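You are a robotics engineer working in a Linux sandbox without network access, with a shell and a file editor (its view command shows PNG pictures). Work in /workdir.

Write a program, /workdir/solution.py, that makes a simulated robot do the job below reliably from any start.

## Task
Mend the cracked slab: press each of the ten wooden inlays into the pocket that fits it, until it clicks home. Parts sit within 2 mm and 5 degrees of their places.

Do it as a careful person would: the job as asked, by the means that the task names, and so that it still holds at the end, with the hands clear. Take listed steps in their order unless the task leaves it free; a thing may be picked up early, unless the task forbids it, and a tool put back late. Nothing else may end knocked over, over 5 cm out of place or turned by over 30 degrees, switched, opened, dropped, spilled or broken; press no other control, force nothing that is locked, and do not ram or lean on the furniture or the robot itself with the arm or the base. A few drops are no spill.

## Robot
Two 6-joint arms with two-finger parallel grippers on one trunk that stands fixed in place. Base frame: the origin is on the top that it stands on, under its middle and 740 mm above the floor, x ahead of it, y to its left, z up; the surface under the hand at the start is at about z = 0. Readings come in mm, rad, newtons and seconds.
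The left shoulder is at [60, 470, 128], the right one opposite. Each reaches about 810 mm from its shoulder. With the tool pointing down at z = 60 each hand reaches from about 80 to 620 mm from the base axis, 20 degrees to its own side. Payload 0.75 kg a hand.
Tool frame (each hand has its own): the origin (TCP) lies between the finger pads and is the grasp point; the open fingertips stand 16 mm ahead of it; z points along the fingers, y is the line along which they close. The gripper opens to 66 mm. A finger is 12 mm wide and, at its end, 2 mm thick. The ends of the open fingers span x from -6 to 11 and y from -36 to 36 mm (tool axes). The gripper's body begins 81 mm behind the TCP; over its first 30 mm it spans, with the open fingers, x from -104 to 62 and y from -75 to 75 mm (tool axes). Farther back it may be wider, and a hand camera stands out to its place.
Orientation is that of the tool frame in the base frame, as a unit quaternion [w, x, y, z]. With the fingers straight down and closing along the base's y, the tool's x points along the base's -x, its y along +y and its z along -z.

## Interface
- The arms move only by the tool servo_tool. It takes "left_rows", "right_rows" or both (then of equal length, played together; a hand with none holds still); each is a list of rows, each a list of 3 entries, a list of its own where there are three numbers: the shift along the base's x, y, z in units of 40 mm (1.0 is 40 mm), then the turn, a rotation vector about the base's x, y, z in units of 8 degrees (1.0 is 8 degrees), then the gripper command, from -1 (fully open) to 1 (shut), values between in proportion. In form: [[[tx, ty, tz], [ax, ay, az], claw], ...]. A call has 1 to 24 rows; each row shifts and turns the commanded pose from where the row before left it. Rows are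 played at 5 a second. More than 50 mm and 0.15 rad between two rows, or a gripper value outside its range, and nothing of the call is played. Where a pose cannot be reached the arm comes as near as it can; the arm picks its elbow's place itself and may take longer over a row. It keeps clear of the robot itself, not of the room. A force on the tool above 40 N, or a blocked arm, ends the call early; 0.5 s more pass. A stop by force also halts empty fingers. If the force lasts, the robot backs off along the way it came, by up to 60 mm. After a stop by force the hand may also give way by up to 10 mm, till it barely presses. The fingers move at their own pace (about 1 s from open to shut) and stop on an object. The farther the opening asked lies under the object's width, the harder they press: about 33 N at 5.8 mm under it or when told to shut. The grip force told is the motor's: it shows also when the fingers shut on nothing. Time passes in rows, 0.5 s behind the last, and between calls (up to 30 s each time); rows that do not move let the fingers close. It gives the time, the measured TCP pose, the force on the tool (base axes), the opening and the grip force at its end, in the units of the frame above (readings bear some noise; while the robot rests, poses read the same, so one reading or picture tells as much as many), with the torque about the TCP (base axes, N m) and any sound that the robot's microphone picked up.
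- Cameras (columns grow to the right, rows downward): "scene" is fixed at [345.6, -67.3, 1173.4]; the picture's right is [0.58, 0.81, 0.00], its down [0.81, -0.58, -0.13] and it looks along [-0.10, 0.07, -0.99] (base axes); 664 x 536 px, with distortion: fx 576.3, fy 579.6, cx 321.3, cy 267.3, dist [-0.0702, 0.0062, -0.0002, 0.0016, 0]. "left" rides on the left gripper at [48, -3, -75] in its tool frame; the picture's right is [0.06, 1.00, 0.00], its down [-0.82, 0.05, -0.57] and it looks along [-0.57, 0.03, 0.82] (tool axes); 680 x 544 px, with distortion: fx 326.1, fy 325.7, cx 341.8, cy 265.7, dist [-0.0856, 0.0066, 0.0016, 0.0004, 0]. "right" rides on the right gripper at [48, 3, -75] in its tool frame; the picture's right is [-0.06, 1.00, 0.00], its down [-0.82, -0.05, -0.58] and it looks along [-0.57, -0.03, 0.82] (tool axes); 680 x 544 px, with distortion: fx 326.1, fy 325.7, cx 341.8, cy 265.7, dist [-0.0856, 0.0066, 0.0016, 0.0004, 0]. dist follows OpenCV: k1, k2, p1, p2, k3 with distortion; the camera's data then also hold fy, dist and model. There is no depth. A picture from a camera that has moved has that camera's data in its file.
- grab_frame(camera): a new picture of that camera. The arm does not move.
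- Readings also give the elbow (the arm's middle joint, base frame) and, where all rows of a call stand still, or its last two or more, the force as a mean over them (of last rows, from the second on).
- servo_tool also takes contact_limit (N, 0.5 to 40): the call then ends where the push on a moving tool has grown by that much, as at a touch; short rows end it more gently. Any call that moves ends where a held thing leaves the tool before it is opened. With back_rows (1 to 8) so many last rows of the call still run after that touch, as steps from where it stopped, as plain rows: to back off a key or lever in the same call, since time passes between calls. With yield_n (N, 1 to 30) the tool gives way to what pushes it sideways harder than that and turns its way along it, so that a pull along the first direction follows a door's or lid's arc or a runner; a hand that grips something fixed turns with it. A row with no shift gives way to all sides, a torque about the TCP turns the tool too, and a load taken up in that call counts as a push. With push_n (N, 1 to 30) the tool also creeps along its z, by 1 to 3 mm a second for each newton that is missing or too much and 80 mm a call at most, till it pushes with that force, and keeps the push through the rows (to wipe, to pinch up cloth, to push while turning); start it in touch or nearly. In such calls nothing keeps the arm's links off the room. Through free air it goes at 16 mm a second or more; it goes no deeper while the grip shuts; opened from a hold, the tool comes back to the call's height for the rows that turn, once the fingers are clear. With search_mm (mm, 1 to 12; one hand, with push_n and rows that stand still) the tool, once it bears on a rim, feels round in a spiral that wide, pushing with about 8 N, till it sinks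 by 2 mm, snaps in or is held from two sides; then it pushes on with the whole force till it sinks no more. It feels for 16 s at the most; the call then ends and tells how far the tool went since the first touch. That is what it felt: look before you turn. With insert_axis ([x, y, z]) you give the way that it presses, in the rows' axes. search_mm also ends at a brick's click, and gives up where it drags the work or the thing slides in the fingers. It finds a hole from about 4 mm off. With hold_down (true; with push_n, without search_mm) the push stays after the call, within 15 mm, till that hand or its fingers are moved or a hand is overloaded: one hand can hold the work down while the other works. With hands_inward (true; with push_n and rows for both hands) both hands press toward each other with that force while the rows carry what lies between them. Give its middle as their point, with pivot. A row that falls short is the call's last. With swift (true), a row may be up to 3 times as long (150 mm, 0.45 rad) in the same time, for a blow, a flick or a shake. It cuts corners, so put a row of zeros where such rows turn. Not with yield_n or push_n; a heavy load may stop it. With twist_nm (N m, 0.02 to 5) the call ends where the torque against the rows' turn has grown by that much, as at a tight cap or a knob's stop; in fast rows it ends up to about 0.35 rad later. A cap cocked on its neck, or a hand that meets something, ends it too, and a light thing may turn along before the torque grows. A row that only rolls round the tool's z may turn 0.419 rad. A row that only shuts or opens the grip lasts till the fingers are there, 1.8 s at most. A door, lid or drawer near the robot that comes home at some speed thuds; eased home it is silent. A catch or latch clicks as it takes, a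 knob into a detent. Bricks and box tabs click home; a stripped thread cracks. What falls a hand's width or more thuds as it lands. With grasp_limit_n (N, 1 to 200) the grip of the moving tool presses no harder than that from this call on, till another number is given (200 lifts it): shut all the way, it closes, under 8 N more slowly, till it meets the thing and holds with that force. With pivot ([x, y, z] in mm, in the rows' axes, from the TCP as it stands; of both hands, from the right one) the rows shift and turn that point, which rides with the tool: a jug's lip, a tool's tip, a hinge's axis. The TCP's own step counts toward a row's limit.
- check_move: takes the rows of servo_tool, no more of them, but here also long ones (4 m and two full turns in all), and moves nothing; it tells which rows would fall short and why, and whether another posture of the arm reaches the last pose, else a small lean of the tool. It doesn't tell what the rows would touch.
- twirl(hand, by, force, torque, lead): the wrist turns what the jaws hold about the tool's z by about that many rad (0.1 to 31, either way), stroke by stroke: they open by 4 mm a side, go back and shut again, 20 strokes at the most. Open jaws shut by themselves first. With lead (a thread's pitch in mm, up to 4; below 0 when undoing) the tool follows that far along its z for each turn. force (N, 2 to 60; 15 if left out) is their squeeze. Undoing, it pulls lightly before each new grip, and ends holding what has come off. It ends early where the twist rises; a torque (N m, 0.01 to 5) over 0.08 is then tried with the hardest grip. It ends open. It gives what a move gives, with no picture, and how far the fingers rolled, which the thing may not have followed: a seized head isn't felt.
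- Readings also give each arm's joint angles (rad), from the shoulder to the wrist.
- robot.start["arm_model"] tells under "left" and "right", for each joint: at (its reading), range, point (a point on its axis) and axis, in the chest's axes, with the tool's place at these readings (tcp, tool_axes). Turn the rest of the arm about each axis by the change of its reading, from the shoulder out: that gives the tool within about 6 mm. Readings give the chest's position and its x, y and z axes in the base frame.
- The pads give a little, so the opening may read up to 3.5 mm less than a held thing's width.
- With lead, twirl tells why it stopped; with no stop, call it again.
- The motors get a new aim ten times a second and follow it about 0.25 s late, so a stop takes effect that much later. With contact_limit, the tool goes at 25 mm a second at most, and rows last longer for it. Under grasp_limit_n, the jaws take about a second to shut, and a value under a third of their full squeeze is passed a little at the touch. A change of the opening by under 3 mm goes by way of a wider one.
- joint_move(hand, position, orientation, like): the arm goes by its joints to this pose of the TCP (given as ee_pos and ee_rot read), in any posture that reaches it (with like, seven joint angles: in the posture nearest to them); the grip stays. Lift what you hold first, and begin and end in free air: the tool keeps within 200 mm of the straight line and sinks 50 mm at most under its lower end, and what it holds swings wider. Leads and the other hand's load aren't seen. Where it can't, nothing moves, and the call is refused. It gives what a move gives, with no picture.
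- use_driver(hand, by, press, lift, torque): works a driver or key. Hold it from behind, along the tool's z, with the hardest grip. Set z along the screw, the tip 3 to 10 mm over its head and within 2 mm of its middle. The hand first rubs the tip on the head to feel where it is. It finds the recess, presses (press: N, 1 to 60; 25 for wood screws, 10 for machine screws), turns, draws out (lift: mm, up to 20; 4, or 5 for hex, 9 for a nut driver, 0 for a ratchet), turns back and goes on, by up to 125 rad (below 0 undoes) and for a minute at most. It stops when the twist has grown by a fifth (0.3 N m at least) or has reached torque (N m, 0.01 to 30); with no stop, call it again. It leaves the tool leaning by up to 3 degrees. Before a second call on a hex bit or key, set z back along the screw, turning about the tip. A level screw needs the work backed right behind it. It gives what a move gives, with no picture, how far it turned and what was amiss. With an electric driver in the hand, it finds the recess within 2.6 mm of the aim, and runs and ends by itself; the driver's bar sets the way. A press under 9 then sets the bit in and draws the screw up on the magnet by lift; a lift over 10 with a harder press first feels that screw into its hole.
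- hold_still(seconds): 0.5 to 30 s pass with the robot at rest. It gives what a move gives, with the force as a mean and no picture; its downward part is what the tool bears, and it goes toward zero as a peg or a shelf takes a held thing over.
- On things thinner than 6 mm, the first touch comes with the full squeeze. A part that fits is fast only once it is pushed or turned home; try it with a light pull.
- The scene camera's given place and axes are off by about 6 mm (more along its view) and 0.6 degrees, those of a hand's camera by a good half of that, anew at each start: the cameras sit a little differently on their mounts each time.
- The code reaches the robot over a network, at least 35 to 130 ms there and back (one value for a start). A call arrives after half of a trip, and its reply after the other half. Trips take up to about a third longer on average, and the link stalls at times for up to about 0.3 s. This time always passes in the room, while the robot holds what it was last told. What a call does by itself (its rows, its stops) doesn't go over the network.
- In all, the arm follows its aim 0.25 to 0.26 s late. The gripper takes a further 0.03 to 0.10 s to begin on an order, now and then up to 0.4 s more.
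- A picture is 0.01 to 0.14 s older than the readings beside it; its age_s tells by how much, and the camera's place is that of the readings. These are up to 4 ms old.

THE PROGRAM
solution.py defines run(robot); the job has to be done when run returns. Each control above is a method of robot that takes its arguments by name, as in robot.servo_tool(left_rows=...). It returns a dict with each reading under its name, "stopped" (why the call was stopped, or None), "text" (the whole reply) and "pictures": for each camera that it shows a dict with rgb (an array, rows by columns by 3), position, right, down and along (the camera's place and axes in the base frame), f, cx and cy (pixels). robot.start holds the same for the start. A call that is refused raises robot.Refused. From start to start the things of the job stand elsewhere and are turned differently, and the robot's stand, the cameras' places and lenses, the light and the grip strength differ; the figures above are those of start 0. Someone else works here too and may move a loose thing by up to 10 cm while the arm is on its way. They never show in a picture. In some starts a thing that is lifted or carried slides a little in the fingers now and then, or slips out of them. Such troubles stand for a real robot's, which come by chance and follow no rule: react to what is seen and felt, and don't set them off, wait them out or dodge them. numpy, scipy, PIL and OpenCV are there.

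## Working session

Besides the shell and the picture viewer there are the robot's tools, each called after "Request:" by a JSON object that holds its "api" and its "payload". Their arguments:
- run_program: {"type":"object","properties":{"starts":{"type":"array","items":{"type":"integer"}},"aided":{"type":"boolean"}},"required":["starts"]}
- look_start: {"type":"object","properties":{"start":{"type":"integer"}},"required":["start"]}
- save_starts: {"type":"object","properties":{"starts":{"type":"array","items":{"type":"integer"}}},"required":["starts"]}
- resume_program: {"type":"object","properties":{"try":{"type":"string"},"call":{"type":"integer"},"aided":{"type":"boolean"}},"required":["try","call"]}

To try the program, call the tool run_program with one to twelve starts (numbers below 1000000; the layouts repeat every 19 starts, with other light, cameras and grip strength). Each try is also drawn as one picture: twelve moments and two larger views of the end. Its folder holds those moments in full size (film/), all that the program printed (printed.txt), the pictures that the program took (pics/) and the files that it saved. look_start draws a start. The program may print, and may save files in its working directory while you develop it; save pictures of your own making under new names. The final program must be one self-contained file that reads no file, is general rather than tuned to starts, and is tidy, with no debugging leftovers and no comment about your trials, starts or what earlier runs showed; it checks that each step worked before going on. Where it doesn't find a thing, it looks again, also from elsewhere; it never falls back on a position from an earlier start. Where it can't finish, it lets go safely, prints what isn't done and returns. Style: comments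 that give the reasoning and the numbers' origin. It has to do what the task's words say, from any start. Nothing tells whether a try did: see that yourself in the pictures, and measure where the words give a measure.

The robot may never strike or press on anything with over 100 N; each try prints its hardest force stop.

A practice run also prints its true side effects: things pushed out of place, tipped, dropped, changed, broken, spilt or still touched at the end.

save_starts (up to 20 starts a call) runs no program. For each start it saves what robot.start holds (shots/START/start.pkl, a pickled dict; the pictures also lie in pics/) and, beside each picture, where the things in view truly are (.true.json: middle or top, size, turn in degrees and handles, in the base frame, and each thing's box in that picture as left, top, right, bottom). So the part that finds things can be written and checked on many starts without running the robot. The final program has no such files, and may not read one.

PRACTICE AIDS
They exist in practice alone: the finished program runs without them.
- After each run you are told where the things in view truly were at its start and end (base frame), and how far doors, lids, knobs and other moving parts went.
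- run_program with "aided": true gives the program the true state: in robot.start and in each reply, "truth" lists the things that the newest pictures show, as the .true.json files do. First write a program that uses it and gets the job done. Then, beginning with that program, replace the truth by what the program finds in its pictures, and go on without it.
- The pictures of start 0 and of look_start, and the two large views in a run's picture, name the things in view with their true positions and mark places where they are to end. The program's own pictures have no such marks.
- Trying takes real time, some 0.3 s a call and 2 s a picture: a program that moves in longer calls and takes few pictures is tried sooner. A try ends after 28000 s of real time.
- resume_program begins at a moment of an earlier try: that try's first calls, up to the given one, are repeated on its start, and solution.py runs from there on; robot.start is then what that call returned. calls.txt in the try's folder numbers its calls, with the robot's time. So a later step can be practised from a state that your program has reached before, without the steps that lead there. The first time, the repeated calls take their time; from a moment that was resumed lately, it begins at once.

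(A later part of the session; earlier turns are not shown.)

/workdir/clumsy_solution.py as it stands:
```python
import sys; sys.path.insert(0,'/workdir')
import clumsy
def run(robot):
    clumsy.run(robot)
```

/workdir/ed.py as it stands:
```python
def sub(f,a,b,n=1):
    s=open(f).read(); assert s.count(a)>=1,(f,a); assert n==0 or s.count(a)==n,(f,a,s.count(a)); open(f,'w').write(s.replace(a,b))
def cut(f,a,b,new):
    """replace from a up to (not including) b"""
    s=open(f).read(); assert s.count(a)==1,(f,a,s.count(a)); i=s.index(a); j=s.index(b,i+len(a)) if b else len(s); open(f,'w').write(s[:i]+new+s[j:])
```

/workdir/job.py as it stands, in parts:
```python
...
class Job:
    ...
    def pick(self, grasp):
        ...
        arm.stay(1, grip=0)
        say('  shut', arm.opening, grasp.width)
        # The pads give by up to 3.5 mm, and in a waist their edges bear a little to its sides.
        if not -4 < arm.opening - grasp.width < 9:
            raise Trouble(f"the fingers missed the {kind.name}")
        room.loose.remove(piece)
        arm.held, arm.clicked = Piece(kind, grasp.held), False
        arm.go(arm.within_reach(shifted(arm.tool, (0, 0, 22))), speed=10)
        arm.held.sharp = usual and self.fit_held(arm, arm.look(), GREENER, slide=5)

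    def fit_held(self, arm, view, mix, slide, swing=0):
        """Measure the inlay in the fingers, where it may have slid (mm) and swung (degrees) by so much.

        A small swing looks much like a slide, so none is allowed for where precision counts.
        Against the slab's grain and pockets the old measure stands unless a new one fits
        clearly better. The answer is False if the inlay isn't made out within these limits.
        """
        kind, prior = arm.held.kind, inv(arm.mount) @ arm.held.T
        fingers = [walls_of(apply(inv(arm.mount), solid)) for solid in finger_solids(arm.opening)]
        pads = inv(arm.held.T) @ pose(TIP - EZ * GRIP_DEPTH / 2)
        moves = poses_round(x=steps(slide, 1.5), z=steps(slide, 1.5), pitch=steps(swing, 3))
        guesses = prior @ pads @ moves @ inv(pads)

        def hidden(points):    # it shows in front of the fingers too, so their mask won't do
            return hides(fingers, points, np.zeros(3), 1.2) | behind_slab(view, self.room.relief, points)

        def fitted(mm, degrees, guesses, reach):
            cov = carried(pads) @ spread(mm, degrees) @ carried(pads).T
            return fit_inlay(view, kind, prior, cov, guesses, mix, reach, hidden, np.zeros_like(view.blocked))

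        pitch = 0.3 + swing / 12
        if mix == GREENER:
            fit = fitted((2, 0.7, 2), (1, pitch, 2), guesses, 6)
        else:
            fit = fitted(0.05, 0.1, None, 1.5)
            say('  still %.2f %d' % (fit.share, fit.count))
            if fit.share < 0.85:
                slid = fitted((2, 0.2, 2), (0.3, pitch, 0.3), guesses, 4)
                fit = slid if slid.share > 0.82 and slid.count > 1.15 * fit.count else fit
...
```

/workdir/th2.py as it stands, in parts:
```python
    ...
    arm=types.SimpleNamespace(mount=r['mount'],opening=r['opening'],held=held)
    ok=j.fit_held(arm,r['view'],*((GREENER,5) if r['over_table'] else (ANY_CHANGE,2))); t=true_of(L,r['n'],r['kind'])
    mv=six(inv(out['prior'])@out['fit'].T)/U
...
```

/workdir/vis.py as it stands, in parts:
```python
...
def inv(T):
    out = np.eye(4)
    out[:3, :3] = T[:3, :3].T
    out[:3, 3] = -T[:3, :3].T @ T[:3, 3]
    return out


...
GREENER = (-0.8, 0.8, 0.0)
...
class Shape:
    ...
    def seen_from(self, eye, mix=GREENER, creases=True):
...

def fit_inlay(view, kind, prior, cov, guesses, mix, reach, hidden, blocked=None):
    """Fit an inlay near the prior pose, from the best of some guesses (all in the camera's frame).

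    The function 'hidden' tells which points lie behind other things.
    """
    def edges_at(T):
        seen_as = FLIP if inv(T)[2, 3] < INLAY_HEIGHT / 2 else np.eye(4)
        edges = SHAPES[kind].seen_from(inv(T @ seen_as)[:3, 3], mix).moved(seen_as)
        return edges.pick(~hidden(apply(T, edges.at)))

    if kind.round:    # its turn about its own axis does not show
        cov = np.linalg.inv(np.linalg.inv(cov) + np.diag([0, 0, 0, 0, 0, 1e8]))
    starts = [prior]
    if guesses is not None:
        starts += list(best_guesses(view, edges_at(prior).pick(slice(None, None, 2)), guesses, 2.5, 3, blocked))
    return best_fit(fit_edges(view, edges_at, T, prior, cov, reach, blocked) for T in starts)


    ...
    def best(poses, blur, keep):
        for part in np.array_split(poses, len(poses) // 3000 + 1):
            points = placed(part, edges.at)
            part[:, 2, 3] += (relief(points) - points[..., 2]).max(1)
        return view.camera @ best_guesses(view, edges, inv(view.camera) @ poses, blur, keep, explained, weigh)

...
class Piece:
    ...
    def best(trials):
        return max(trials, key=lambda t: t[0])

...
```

View /workdir/v/a.png

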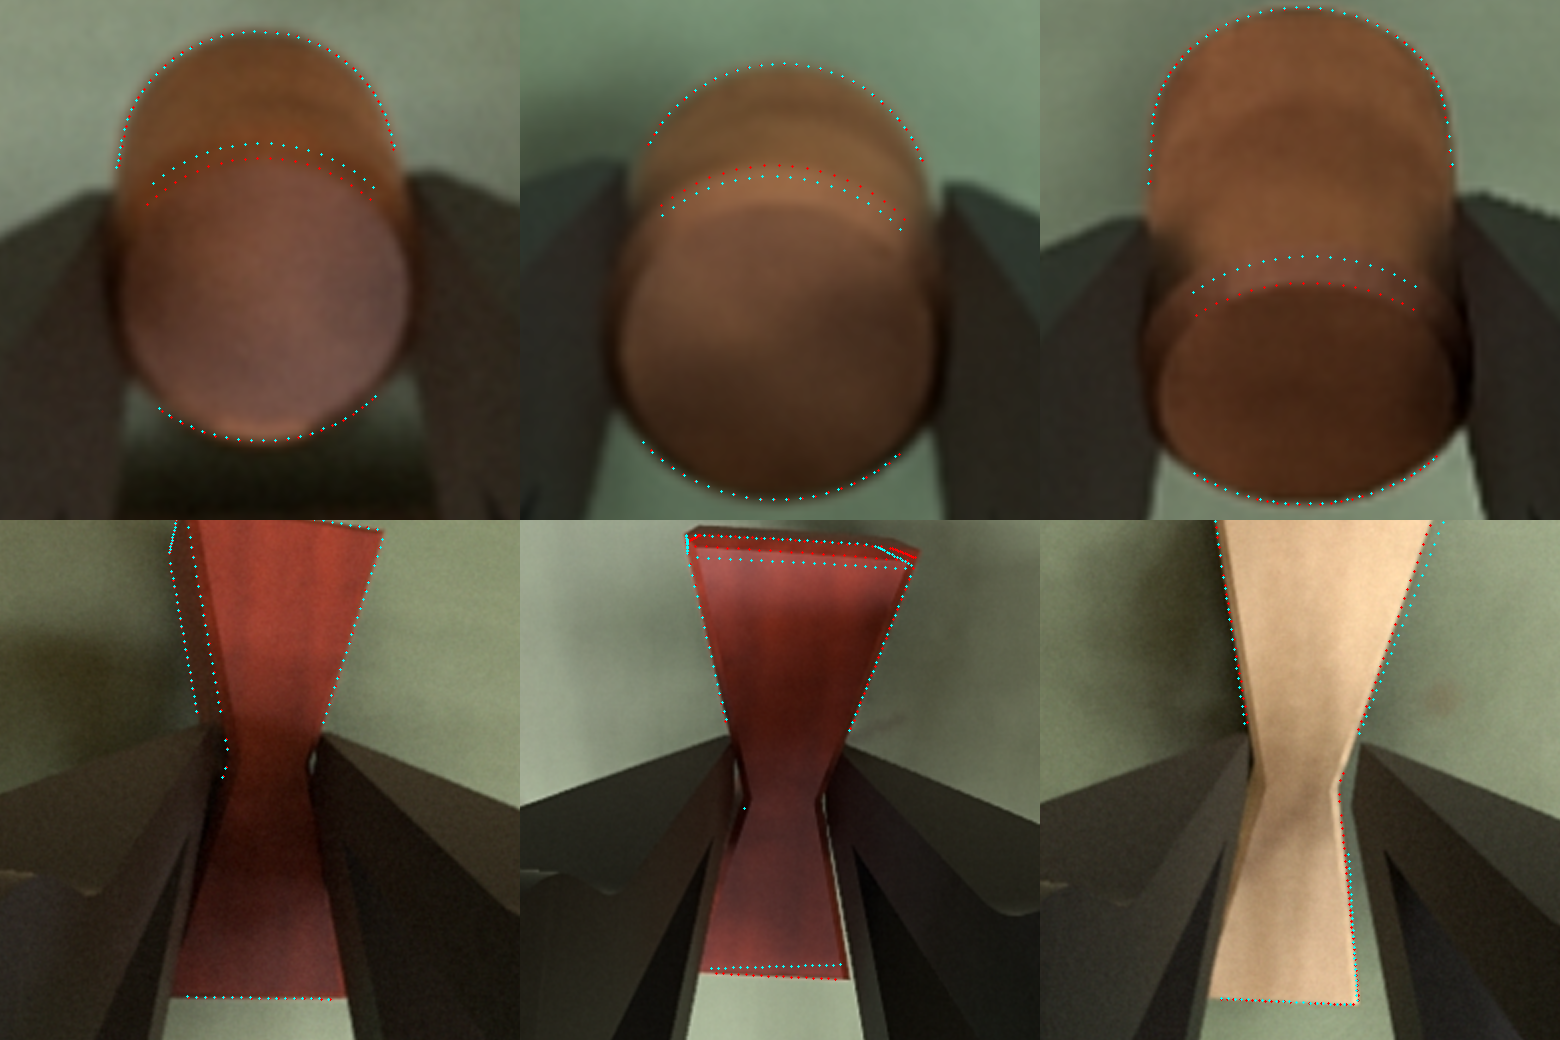

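```bash
cd /workdir && cat > e4.py <<'EOF'
from ed import *
f='vis.py'
sub(f,"def fit_inlay(view, kind, prior, cov, guesses, mix, reach, hidden, blocked=None):","def fit_inlay(view, kind, prior, cov, guesses, mix, reach, hidden, blocked=None, creases=True):")
sub(f,"seen_from(inv(T @ seen_as)[:3, 3], mix)","seen_from(inv(T @ seen_as)[:3, 3], mix, creases)")
f='job.py'
sub(f,'''            return fit_inlay(view, kind, prior, cov, guesses, mix, reach, hidden, np.zeros_like(view.blocked))
''','''            # From so near, the chamfer is two lines, and tells a tilt to 4 degrees at best.
            return fit_inlay(view, kind, prior, cov, guesses, mix, reach, hidden, 0 * view.blocked, swing > 10)
''')
sub(f,"pitch = 0.3 + swing / 12","pitch = np.clip(swing / 3, 0.3, 3)")
sub(f,"GREENER, slide=5)","GREENER, slide=5, swing=0 if kind.round else 6)")
sub(f,"A small swing looks much like a slide, so none is allowed for where precision counts.","A small swing looks much like a slide, above all on a round one.")
sub('th2.py',"(GREENER,5)","(GREENER,5,0 if r['kind'].round else 6)")
EOF
python e4.py; python th2.py $(cd runs; ls -d 020_* 022_*)
```

```text
020_start102 161 round 16 True   still 0.83 43   held 0.83 43 [0. 0. 0. 0. 0. 0.] None
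020_start102 278 butterfly 40 True   still 0.72 54   held 1.00 75 [-0.8  0.1  0.4  0.2  0.6  0.1] None
020_start104 109 round 16 True   still 0.70 39   held 0.98 55 [-0.3  0.1  1.4 -0.2  0.1  0. ] None
020_start104 142 butterfly 88 False   held 1.00 144 [  7.5   0.1 -13.8  -0.3  -4.9  -0.1] None
020_start104 302 butterfly 64 True   held 0.93 93 [ 0.8 -2.7  0.2 -8.1 -1.  -0.7] None
020_start106 194 butterfly 72 True   still 0.41 50   held 0.93 112 [ 1.3  0.  -0.6  0.  -2.   0. ] None
020_start106 316 butterfly 48 False   still 0.58 49   held 0.58 49 [-0.2  0.  -0.1  0.   0.1 -0.1] None
020_start107 31 butterfly 64 False   still 0.45 49   held 0.95 104 [-0.4 -0.1 -2.5  0.   0.5 -0. ] None
020_start107 59 butterfly 80 True   held 1.00 87 [ 2.5 -0.  -4.2 -0.1 -7.5  0.1] None
020_start107 232 butterfly 48 True   still 0.63 57   held 1.00 89 [ 1.3  0.  -0.3  0.1 -0.8 -0. ] None
020_start107 272 butterfly 88 False   still 0.54 57   held 1.00 109 [-0.3  0.  -4.4  0.1 -0.  -0.2] None
020_start107 308 round 16 True   still 0.33 21   held 1.00 61 [ 0.8  0.1  0.9  0.2 -0.  -0. ] None
020_start109 77 butterfly 64 True   held 1.00 78 [ 3.1  0.   2.1 -0.3 -1.3  0.2] None
020_start109 114 round 22 True   still 0.31 19   held 0.87 58 [-1.2 -0.1 -0.3 -0.1 -0.1 -0. ] None
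020_start109 173 round 30 True   still 0.38 27   held 0.99 73 [-1.2  0.2  0.2  0.2  0.1  0. ] None
020_start109 334 round 16 True   still 0.71 37   held 0.95 52 [-0.6  0.2  1.2  0.2  0.   0. ] None
022_start106 55 round 16 True   still 0.29 17   held 0.98 56 [-1.  -0.1  0.9 -0.2  0.1 -0. ] tilt 2 true 2
022_start106 69 round 16 False   still 0.32 8   held 0.32 8 [-0. -0.  0. -0.  0.  0.] tilt 5 true 40
022_start106 172 butterfly 64 True   still 0.58 63   held 0.98 107 [ 0.9  0.2 -0.2  0.3 -1.2 -0.1] tilt 2 true 2
022_start106 197 butterfly 80 False   still 0.58 49   held 0.58 49 [-0.1 -0.  -0.1 -0.   0.   0.1] tilt 4 true 5
022_start106 342 round 16 True   still 0.38 26   held 0.97 69 [-0.5 -0.  -1.3 -0.1 -0.  -0. ] tilt 4 true 176
022_start107 31 butterfly 64 True   still 0.39 43   held 0.96 106 [ 0.7 -0.1 -0.2  0.1 -1.   0.4] tilt 1 true 1
022_start107 57 butterfly 80 True   still 0.79 96   held 0.79 96 [ 0. -0. -0. -0. -0.  0.] tilt 0 true 1
022_start107 100 butterfly 40 True   held 1.00 79 [ 1.2  0.1  4.1  0.3 -0.   0. ] tilt 1 true 1
022_start107 104 butterfly 40 True   still 0.67 53   held 0.84 66 [-0.6 -0.   1.  -0.   0.8 -0.1] tilt 3 true 4
022_start107 114 butterfly 40 False   still 0.63 50   held 0.63 50 [ 0.1  0.   0.   0.   0.  -0. ] tilt 1 true 1
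022_start107 226 round 30 False   still 0.41 24   held 0.41 24 [-0. -0. -0. -0. -0.  0.] tilt 5 true 27
022_start109 103 round 22 True   still 0.85 55   held 0.85 55 [-0.  0. -0.  0. -0. -0.] tilt 2 true 2
022_start109 305 round 16 True   still 0.67 36   held 0.94 51 [-0.4  0.   1.5 -0.1  0.   0. ] tilt 2 true 3
022_start109 318 round 16 False   still 0.00 0   held 1.00 26 [ 2.  -0.   1.8  0.   0.   0. ] tilt 0 true 1
```

Request:
{"api": "run_program", "payload": {"starts": [114,115,117,120], "aided": true}}

```text
start 114: the program ran to its end; ended at 947 s after 548 calls; force stops 0; side effects: none; picture: runs/023_start114/film.png
truly, at the start (base frame, mm): butterfly inlay middle [300.0, -306.0, 11.0], turned 79.0 degrees; butterfly inlay middle [375.0, 494.0, 11.0], turned -77.0 degrees; butterfly inlay middle [368.0, 394.0, 11.0], turned 138.0 degrees; butterfly inlay middle [163.0, 23.0, 11.0], turned 138.0 degrees; butterfly inlay middle [550.0, 137.0, 11.0], turned 86.0 degrees; butterfly inlay middle [240.0, -493.0, 11.0], turned -126.0 degrees; butterfly inlay middle [432.0, 291.0, 11.0], turned 178.0 degrees; round inlay middle [159.0, 89.0, 11.0], turned 60.0 degrees; round inlay middle [119.0, -188.0, 11.0], turned 9.0 degrees; round inlay middle [523.0, -78.0, 11.0], turned -71.0 degrees; cracked slab middle [318.0, 0.0, 15.0], turned -90.0 degrees
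truly, at the end (base frame, mm): butterfly inlay middle [323.0, 184.0, 29.0], turned -90.0 degrees; butterfly inlay middle [307.0, 129.0, 29.0], turned -90.0 degrees; butterfly inlay middle [314.0, 75.0, 29.0], turned 90.0 degrees; butterfly inlay middle [315.0, 23.0, 29.0], turned -90.0 degrees; butterfly inlay middle [331.0, -29.0, 29.0], turned -90.0 degrees; butterfly inlay middle [321.0, -81.0, 29.0], turned -90.0 degrees; butterfly inlay middle [320.0, -129.0, 29.0], turned -90.0 degrees; round inlay middle [360.0, -183.0, 29.0], turned -1.0 degrees; round inlay middle [278.0, -177.0, 29.0], turned 11.0 degrees; round inlay middle [382.0, 21.0, 29.0], turned -24.0 degrees
3  0.1  0.1]
  shut 13.6 12.8
  held 1.00 106 [ 0.6 -0.   0.6 -0.3 -1.   0.3]
deliver butterfly 88 0.0 13.8
  still 1.00 106
  held 1.00 106 [ 0.   0.  -0.   0.   0.  -0.1]
  slab 0.99 207 [ 0.1  0.8 -0.5 -0.4 -0.1 -0. ]
  still 0.96 102
  held 0.96 102 [-0. -0. -0. -0.  0. -0.]
  slab 0.94 152 [ 0.  -0.  -0.4 -0.1 -0.2  0. ]
      unsettled [ 0.6 -0.7  0.3  0.7 -0.4  0.1]
  hover [-0.8  0.4  2.8 -0.7  0.4 -0.1]
  down [ 0.1  0.6 -5.6 -0.6 -0.4  0.3] [ 2.5 -2.8  2.4]
    #483 849.6  ['heard: snap']
      push 12 [338.7 192.4  48.5] [ 0.8  1.2 14.7] True
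      push 2 [338.3 192.5  48.5] [ 1.9 -2.3 -1.1] True
pick butterfly 40 left 9.0 [443.2 297.2  11. ] call 486
  examine butterfly 40 0.86 169 [ 0.3 -0.7  0.3  0.6 -0.4  0.5]
  refit 0.88 170 [ 0.3  0.4 -0.4  0.5  0.1 -0. ]
      unsettled [ 1.7 -0.6  1.2 -0.3 -0.4  0.2]
  shut 10.4 7.9
  held 1.00 79 [-0.8  0.1  1.6  0.3 -0.1  0. ]
DROP butterfly 40 slab [304.9 104.9  30. ] [-0.  0.]
Trying again: dropped on purpose
  scene slab 0.95 [-0.2 -0.3 -2.4 -0.   0.   0.2]
survey []
  scene slab 0.95 [-0.  -0.3 -2.5 -0.  -0.  -0. ]
survey []
hunt [276.7 107.2]
  identify butterfly 40 0.95 159 green 0.00 [277.9 104.8  40.5  -0.7  -1.1  33.6]
pick butterfly 40 left 12.9 [277.9 104.8  40.5] call 512
  refit 0.92 178 [-0.4  0.7 -0.6  0.7 -0.6 -0.2]
  refit 0.97 183 [ 0.4  0.2  0.8  0.7 -0.5  0.2]
      settled 0 [ 0.7  1.1 -0.5 -0.1  0.3 -0.1]
  shut 10.4 7.9
deliver butterfly 40 inf 14.5
  held 1.00 95 [ 1.2 -0.1  0.7 -0.2 -0.8 -0.1]
      push 3 [186.9  37.3  29.4] [ 0.2 -0.1  5.2] False
  set down [187.1  36.5   0.    0.    0.   80. ] [-0.3  0.8 -1.2 -0.1 -0.2  0.4] [ 0.2 -0.1  5.2]
pick butterfly 40 right 0.0 [187.   37.2  11. ] call 525
  examine butterfly 40 0.92 181 [ 0.2 -0.4 -0.4  0.9 -0.8 -0.4]
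  refit 0.83 161 [-0.2 -0.1 -0.3  0.6 -0.5 -0.3]
      settled 3 [ 0.2  0.1 -0.3 -0.  -0.  -0.3]
  shut 10.0 7.9
  held 1.00 78 [-0.3 -0.1  0.1 -0.1 -0.5 -0.2]
deliver butterfly 40 0.0 14.3
  still 0.99 77
  held 0.99 77 [-0.   0.   0.   0.   0.1 -0. ]
  slab 0.98 238 [-0.   0.5 -0.2  0.1  0.1  0.1]
  still 0.97 76
  held 0.97 76 [-0.  -0.   0.  -0.   0.1  0. ]
  slab 0.93 176 [-0.2 -0.2 -0.1  0.2 -0.   0.1]
      settled 1 [-0.5 -0.5 -1.2  0.3  0.1  0.5]
  hover [ 0.6  0.4  4.2 -0.3 -0.1 -0.5]
  down [ 0.2 -0.2 -5.1  0.2 -0.1 -0.2] [0.7 1.4 3. ]
    #544 940.3  ['heard: snap']
      push 12 [ 334.4 -121.    48. ] [-0.9 -1.2 14.9] True
      push 2 [ 334.3 -121.    48.2] [-0.5 -0.4 -0.3] True
All ten inlays are home.

start 115: the program ran to its end; ended at 1490 s after 957 calls; force stops 0; side effects: none; picture: runs/023_start115/film.png
truly, at the start (base frame, mm): butterfly inlay middle [288.0, -440.0, 11.0], turned -41.0 degrees; butterfly inlay middle [234.0, 536.0, 11.0], turned 19.0 degrees; butterfly inlay middle [492.0, 92.0, 11.0], turned 101.0 degrees; butterfly inlay middle [127.0, -64.0, 11.0], turned 110.0 degrees; butterfly inlay middle [409.0, 353.0, 11.0], turned 133.0 degrees; butterfly inlay middle [384.0, -365.0, 11.0], turned -109.0 degrees; butterfly inlay middle [181.0, 295.0, 11.0], turned -164.0 degrees; round inlay middle [114.0, 116.0, 11.0], turned -10.0 degrees; round inlay middle [450.0, -259.0, 11.0], turned -126.0 degrees; round inlay middle [496.0, -46.0, 11.0], turned 82.0 degrees; cracked slab middle [318.0, 50.0, 15.0], turned -90.0 degrees
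truly, at the end (base frame, mm): butterfly inlay middle [288.0, -440.0, 11.0], turned -41.0 degrees; butterfly inlay middle [278.0, 436.0, 11.0], turned -31.0 degrees; butterfly inlay middle [492.0, 92.0, 11.0], turned 101.0 degrees; butterfly inlay middle [127.0, -64.0, 11.0], turned 110.0 degrees; butterfly inlay middle [287.0, 153.0, 43.0], turned -171.0 degrees; butterfly inlay middle [384.0, -365.0, 11.0], turned -109.0 degrees; butterfly inlay middle [181.0, 295.0, 11.0], turned -164.0 degrees; round inlay middle [114.0, 116.0, 11.0], turned -10.0 degrees; round inlay middle [450.0, -259.0, 11.0], turned -126.0 degrees; round inlay middle [496.0, -46.0, 11.0], turned 82.0 degrees
0.1  1.4  1.5  0.6  0.7 -0. ]
      settled 0 [-0.3 -0.8 -0.4 -0.2  0.   0. ]
  shut 13.2 11.2
  held 1.00 110 [-0.9  0.   0.8  0.1 -0.5  0.3]
deliver butterfly 64 12.0 13.6
  held 0.95 126 [-0.   0.  -0.  -0.  -0.1 -0.1]
      push 3 [263.4 446.   29.8] [1.1 0.6 3.6] False
  set down [260. 450.   0.   0.   0. -60.] [ 1.4 -0.5  0.2 -0.3  0.1  0.1] [1.1 0.6 3.6]
pick butterfly 64 left 0.0 [261.4 449.4  11. ] call 895
  examine butterfly 64 0.99 235 [ 0.5 -0.4 -1.6 -2.  -2.  -0.1]
  refit 0.94 221 [-0.7  0.9  1.6  0.   1.  -0. ]
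      settled 0 [ 0.3 -1.  -0.1 -0.2 -0.  -0.3]
  shut 14.0 11.2
  held 0.91 109 [-2.8  0.   0.9  0.1 -0.4 -0. ]
deliver butterfly 64 12.0 13.5
  held 0.92 131 [ 0.   0.1 -0.1  0.2  0.   0. ]
      push 3 [261.9 445.6  29.5] [-0.6  2.   9.3] False
  set down [260. 450.   0.   0.   0. -60.] [-1.   0.6 -0.1  0.3  0.5 -0.2] [-0.6  2.   9.3]
pick butterfly 64 left 0.0 [258.9 450.8  11. ] call 911
  examine butterfly 64 0.99 272 [ 0.6 -0.6 -1.6 -2.6 -2.1 -0.3]
  refit 0.93 218 [-0.8  0.9  1.5  0.1  0.9 -0.1]
      settled 0 [-0.1 -0.5 -1.  -0.4  0.1  0. ]
  shut 13.2 11.2
  held 1.00 109 [-0.8  0.1 -0.6  0.3 -0.8 -0.1]
deliver butterfly 64 12.0 15.0
  held 0.98 129 [-0.   0.1 -0.1  0.   0.   0.1]
      push 3 [263.9 447.4  31. ] [-1.7  0.6 10.9] False
  set down [260. 450.   0.   0.   0. -20.] [ 0.1 -1.2 -0.2 -0.2  0.1 -0.1] [-1.7  0.6 10.9]
pick butterfly 64 left 0.0 [260.  448.7  11. ] call 927
  examine butterfly 64 0.95 260 [ 0.4  0.2 -1.   0.1 -1.8  0.9]
  refit 0.97 229 [-0.3  0.1  1.   0.4 -0.8  0. ]
      settled 0 [ 0.5  0.1  0.2  0.2  0.1 -0.6]
  shut 12.9 11.2
  held 1.00 106 [ 1.1  0.2  1.   0.3 -0.7  0.2]
deliver butterfly 64 12.0 13.4
  held 0.97 124 [-0.   0.1  0.   0.2 -0.2 -0. ]
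      push 3 [259.9 446.8  29.1] [-0.8  1.3  4. ] False
  set down [260. 450.   0.   0.   0. -80.] [-0.5 -1.  -0.3 -0.1  0.6  0.1] [-0.8  1.3  4. ]
pick butterfly 64 left 0.0 [259.3 448.9  11. ] call 941
  examine butterfly 64 0.95 260 [ 0.6 -0.8 -1.9 -2.  -1.1  0.8]
  refit 0.96 225 [-0.5  0.9  1.8  0.4  0.8 -0. ]
      settled 0 [-0.6 -0.1  0.1 -0.1 -0.  -0.1]
  shut 12.9 11.2
  held 0.97 104 [ 0.  -0.1  0.8 -0.2 -0.5  0.1]
  held 0.98 127 [-0.   0.1 -0.1  0.2 -0.1 -0. ]
      push 3 [262.6 451.2  29.6] [1.1 0.6 6.2] False
  set down [260. 450.   0.   0.   0.  60.] [ 1.1 -1.5 -0.1 -0.1 -0.1  0. ] [1.1 0.6 6.2]
Not done: butterfly 40, butterfly 56, butterfly 72, butterfly 48, butterfly 80, butterfly 64, butterfly 88, round 22, round 30, round 16

start 117: the program ran to its end; ended at 1089 s after 675 calls; force stops 0; side effects: none; picture: runs/023_start117/film.png
truly, at the start (base frame, mm): butterfly inlay middle [226.0, -440.0, 11.0], turned -122.0 degrees; butterfly inlay middle [259.0, 470.0, 11.0], turned -106.0 degrees; butterfly inlay middle [201.0, 293.0, 11.0], turned 168.0 degrees; butterfly inlay middle [425.0, -355.0, 11.0], turned 74.0 degrees; butterfly inlay middle [374.0, 328.0, 11.0], turned -83.0 degrees; butterfly inlay middle [501.0, -114.0, 11.0], turned -95.0 degrees; butterfly inlay middle [506.0, 88.0, 11.0], turned 13.0 degrees; round inlay middle [107.0, 166.0, 11.0], turned 13.0 degrees; round inlay middle [117.0, -237.0, 11.0], turned 174.0 degrees; round inlay middle [344.0, -449.0, 11.0], turned 54.0 degrees; cracked slab middle [318.0, 0.0, 15.0], turned -90.0 degrees
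truly, at the end (base frame, mm): 
.8
  held 1.00 107 [ 0.6  0.  -0.7 -0.  -0.2 -0.1]
deliver butterfly 88 0.0 15.2
  still 1.00 107
  held 1.00 107 [-0.  0. -0.  0. -0.  0.]
  slab 0.98 211 [ 1.3  0.8 -0.4 -0.4 -0.3 -0.3]
  still 1.00 107
  held 1.00 107 [-0.  0. -0.  0.  0. -0.]
  slab 0.94 151 [ 0.5  0.2 -0.4 -0.4 -0.3 -0.1]
      settled 1 [ 0.3  0.4 -1.1 -0.1  0.  -0.3]
  hover [-0.3 -0.4  4.   0.1 -0.   0.3]
  down [-0.1 -0.1 -5.1  0.   0.2 -0.3] [ 0.1 -1.6  3.3]
    #610 984.7  ['heard: snap']
      push 12 [328.7 187.7  48.9] [-0.9  0.2 14.1] True
      push 2 [328.7 187.7  48.9] [-0.5 -2.4 -0.8] True
pick butterfly 40 left 11.4 [509.   88.6   9.7] call 613
  examine butterfly 40 0.98 123 [-0.4  0.5  0.2  0.1  1.7 -0.1]
  refit 0.90 112 [ 0.3 -0.1  0.2  0.4  1.7 -0.1]
      settled 1 [-0.7 -0.8 -0.9  0.3  0.3  0. ]
  shut 10.9 7.9
  held 0.94 50 [ 0.5  0.  -0.9 -0.2 -2.1 -0.9]
DROP butterfly 40 slab [359.7 184.4  30. ] [-9.3 -0.8]
Trying again: dropped on purpose
  scene slab 0.95 [-0.   0.1 -2.5  0.  -0.   0.1]
survey [('b40', 428, 183)]
  scene slab 0.95 [ 0.2  0.8 -2.5  0.   0.   0. ]
survey [('b40', 428, 183)]
hunt [428.4 183.2]
  examine butterfly 40 1.00 102 [ 0.6  0.2  0.5  0.3 -0.5  1. ]
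pick butterfly 40 left 22.3 [428.1 183.3  11.5] call 633
  examine butterfly 40 1.00 156 [-0.3 -0.1  0.9  0.6  1.5 -0.7]
  refit 0.99 153 [ 0.  -0.1 -0.5  0.6  1.7 -0. ]
      settled 2 [-0.3  0.6 -0.3  0.4  0.6  0.4]
  shut 39.1 40
deliver butterfly 40 inf 6.1
  held 0.92 105 [-0.2  1.  -0.6  3.9  0.4  1.3]
      push 3 [160.4  37.   24.5] [-1.8  4.5  9.2] False
  set down [ 162.9   36.5    0.    -0.    -0.  -140. ] [-1.  -1.3 -0.3  0.  -0.1 -0.3] [-1.8  4.5  9.2]
pick butterfly 40 right 0.0 [161.9  35.2  11. ] call 650
  examine butterfly 40 0.84 164 [-0.9 -0.2 -3.1  1.2  0.2 -0.8]
  refit 0.82 159 [ 0.5 -0.4  0.9 -0.5  0.8  0.6]
      settled 1 [ 0.3  0.2 -0.2 -0.4 -0.2  0.2]
  shut 11.2 7.9
  held 0.94 79 [-2.  -0.2 -0.4 -0.3 -0.4  0.5]
deliver butterfly 40 0.0 14.8
  still 0.96 81
  held 0.96 81 [-0.1  0.   0.   0.   0.1 -0. ]
  slab 0.98 212 [ 0.2  0.3 -0.1  0.1  0.   0.1]
  still 0.93 78
  held 0.93 78 [-0. -0.  0.  0.  0.  0.]
  slab 0.91 156 [-0.1 -0.2 -0.   0.1  0.1  0.1]
      settled 3 [ 0.7  0.4 -0.5  0.1 -0.3  0.4]
  hover [-0.8 -0.5  3.5 -0.1  0.2 -0.4]
  down [ 0.3  0.4 -4.8  0.4 -0.3 -0.2] [0.2 1.1 2.9]
    #671 1082.4  ['heard: snap']
      push 6 [ 321.3 -125.8   48.9] [-0.6  1.2  3.6] True
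      push 2 [ 321.2 -125.8   48.9] [-0.5 -0.7  4.1] True
All ten inlays are home.

start 120: the program ran to its end; ended at 686 s after 440 calls; force stops 0; side effects: none; picture: runs/023_start120/film.png
truly, at the start (base frame, mm): butterfly inlay middle [559.0, -90.0, 11.0], turned 91.0 degrees; butterfly inlay middle [447.0, 230.0, 11.0], turned 106.0 degrees; butterfly inlay middle [162.0, 6.0, 11.0], turned 116.0 degrees; butterfly inlay middle [122.0, -171.0, 11.0], turned -11.0 degrees; butterfly inlay middle [412.0, 358.0, 11.0], turned 122.0 degrees; butterfly inlay middle [269.0, -468.0, 11.0], turned -121.0 degrees; butterfly inlay middle [344.0, 187.0, 11.0], turned 9.0 degrees; round inlay middle [133.0, 161.0, 11.0], turned -56.0 degrees; round inlay middle [307.0, -396.0, 11.0], turned -41.0 degrees; round inlay middle [513.0, -313.0, 11.0], turned 171.0 degrees; cracked slab middle [318.0, -100.0, 15.0], turned -90.0 degrees
truly, at the end (base frame, mm): butterfly inlay middle [323.0, 85.0, 29.0], turned 90.0 degrees; butterfly inlay middle [307.0, 30.0, 29.0], turned 90.0 degrees; butterfly inlay middle [314.0, -24.0, 29.0], turned -90.0 degrees; butterfly inlay middle [314.0, -76.0, 29.0], turned -90.0 degrees; butterfly inlay middle [412.0, 358.0, 11.0], turned 122.0 degrees; butterfly inlay middle [320.0, -180.0, 29.0], turned -90.0 degrees; butterfly inlay middle [319.0, -228.0, 29.0], turned 90.0 degrees; round inlay middle [359.0, -282.0, 29.0], turned 178.0 degrees; round inlay middle [277.0, -276.0, 29.0], turned -38.0 degrees; round inlay middle [322.0, -128.0, 30.0], turned 162.0 degrees; cracked slab middle [317.0, -100.0, 15.0], turned -90.0 degrees
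1  0.2 -0.1]
  hover [-0.  -0.6  2.  -0.1 -0.2  0.1]
  down [-0.4  0.1 -6.4  0.  -0.1  0.2] [ 1.7 -1.5  3.4]
    #417 667.9  ['heard: snap']
      push 12 [340.6  97.6  49. ] [-0.9  0.7 15.6] True
      push 2 [340.6  97.6  49.1] [-0.8  0.1  0. ] True
Trying again: no inlay is within reach
  scene slab 0.90 [ 0.  -0.5 -2.2 -0.  -0.   0.1]
survey [('r16', 335, -115), ('b72', 430, 371)]
Trying again: no inlay is within reach
  scene slab 0.91 [-0.1  0.3 -2.1  0.  -0.   0. ]
survey [('r16', 335, -115), ('b72', 430, 371)]
Trying again: no inlay is within reach
  scene slab 0.90 [-0.2  0.3 -2.3 -0.  -0.  -0. ]
survey [('r16', 335, -115), ('b72', 430, 371)]
Trying again: no inlay is within reach
  scene slab 0.89 [-0.2  0.3 -2.3  0.  -0.   0. ]
survey [('r16', 335, -115), ('b72', 430, 371)]
Trying again: no inlay is within reach
  scene slab 0.90 [-0.2  0.3 -2.3 -0.  -0.  -0. ]
survey [('r16', 335, -115), ('b72', 430, 372)]
Trying again: no inlay is within reach
  scene slab 0.90 [-0.2  0.3 -2.2  0.  -0.  -0. ]
survey [('r16', 335, -115), ('b72', 431, 371)]
Trying again: no inlay is within reach
  scene slab 0.91 [-0.1  0.3 -2.2  0.  -0.   0. ]
survey [('r16', 335, -115), ('b72', 430, 371)]
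Trying again: no inlay is within reach
  scene slab 0.90 [-0.2  0.3 -2.3  0.  -0.  -0. ]
survey [('r16', 335, -115), ('b72', 430, 371)]
Trying again: no inlay is within reach
  scene slab 0.90 [-0.2  0.3 -2.5  0.  -0.  -0. ]
survey [('r16', 335, -115), ('b72', 431, 371)]
Trying again: no inlay is within reach
  scene slab 0.90 [-0.1  0.3 -2.2  0.  -0.   0. ]
survey [('r16', 335, -115), ('b72', 431, 371)]
Trying again: no inlay is within reach
  scene slab 0.91 [-0.1  0.3 -2.1  0.  -0.   0. ]
survey [('r16', 335, -115), ('b72', 430, 371)]
Trying again: no inlay is within reach
  scene slab 0.90 [-0.2  0.3 -2.2 -0.  -0.  -0. ]
survey [('r16', 335, -115), ('b72', 430, 371)]
Trying again: no inlay is within reach
  scene slab 0.91 [-0.1  0.3 -2.1  0.  -0.   0. ]
survey [('r16', 335, -115), ('b72', 430, 371)]
Trying again: no inlay is within reach
  scene slab 0.90 [-0.2  0.3 -2.2 -0.  -0.   0. ]
survey [('r16', 335, -115), ('b72', 430, 371)]
Trying again: no inlay is within reach
  scene slab 0.91 [-0.2  0.3 -2.3  0.  -0.  -0. ]
survey [('r16', 335, -115), ('b72', 430, 371)]
Trying again: no inlay is within reach
  scene slab 0.90 [-0.2  0.3 -2.3  0.  -0.  -0. ]
survey [('r16', 335, -115), ('b72', 430, 371)]
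Trying again: no inlay is within reach
Not done: butterfly 72, round 16
```

```bash
cd /workdir; ls; wc -l vis.py arm.py plan.py job.py clumsy.py dev_solution.py clumsy_solution.py devlog.py; ls runs | tail -20
```

```text
__pycache__
arm.py
ba.py
ba2.pkl
ba2.py
bak
cal1.py
cal2.py
cal3.pkl
clumsy.py
clumsy_solution.py
col.py
dev.py
dev_solution.py
devlog.py
e1.py
e2.py
e3.py
e4.py
ed.py
fing.py
job.py
lay.py
ortho.npy
pics
plan.py
plot.py
runs
shots
show.py
sid.py
sid2.py
sid3.py
solution.py
start0
t1.py
t2.py
t3.py
t4.py
t5.py
t6.py
t7.py
t8.py
t9.py
th.py
th2.py
th3.py
th4.py
ti.py
tp.py
tr.py
tr2.py
ts.py
v
vis.py
xs.npy
   867 vis.py
   325 arm.py
   381 plan.py
   553 job.py
    27 clumsy.py
     4 dev_solution.py
     4 clumsy_solution.py
    71 devlog.py
  2232 total
015_start0
016_start1
016_start2
016_start4
017_start0
018_start2
020_start102
020_start104
020_start106
020_start107
020_start109
020_start118
021_start106
022_start106
022_start107
022_start109
023_start114
023_start115
023_start117
023_start120
```

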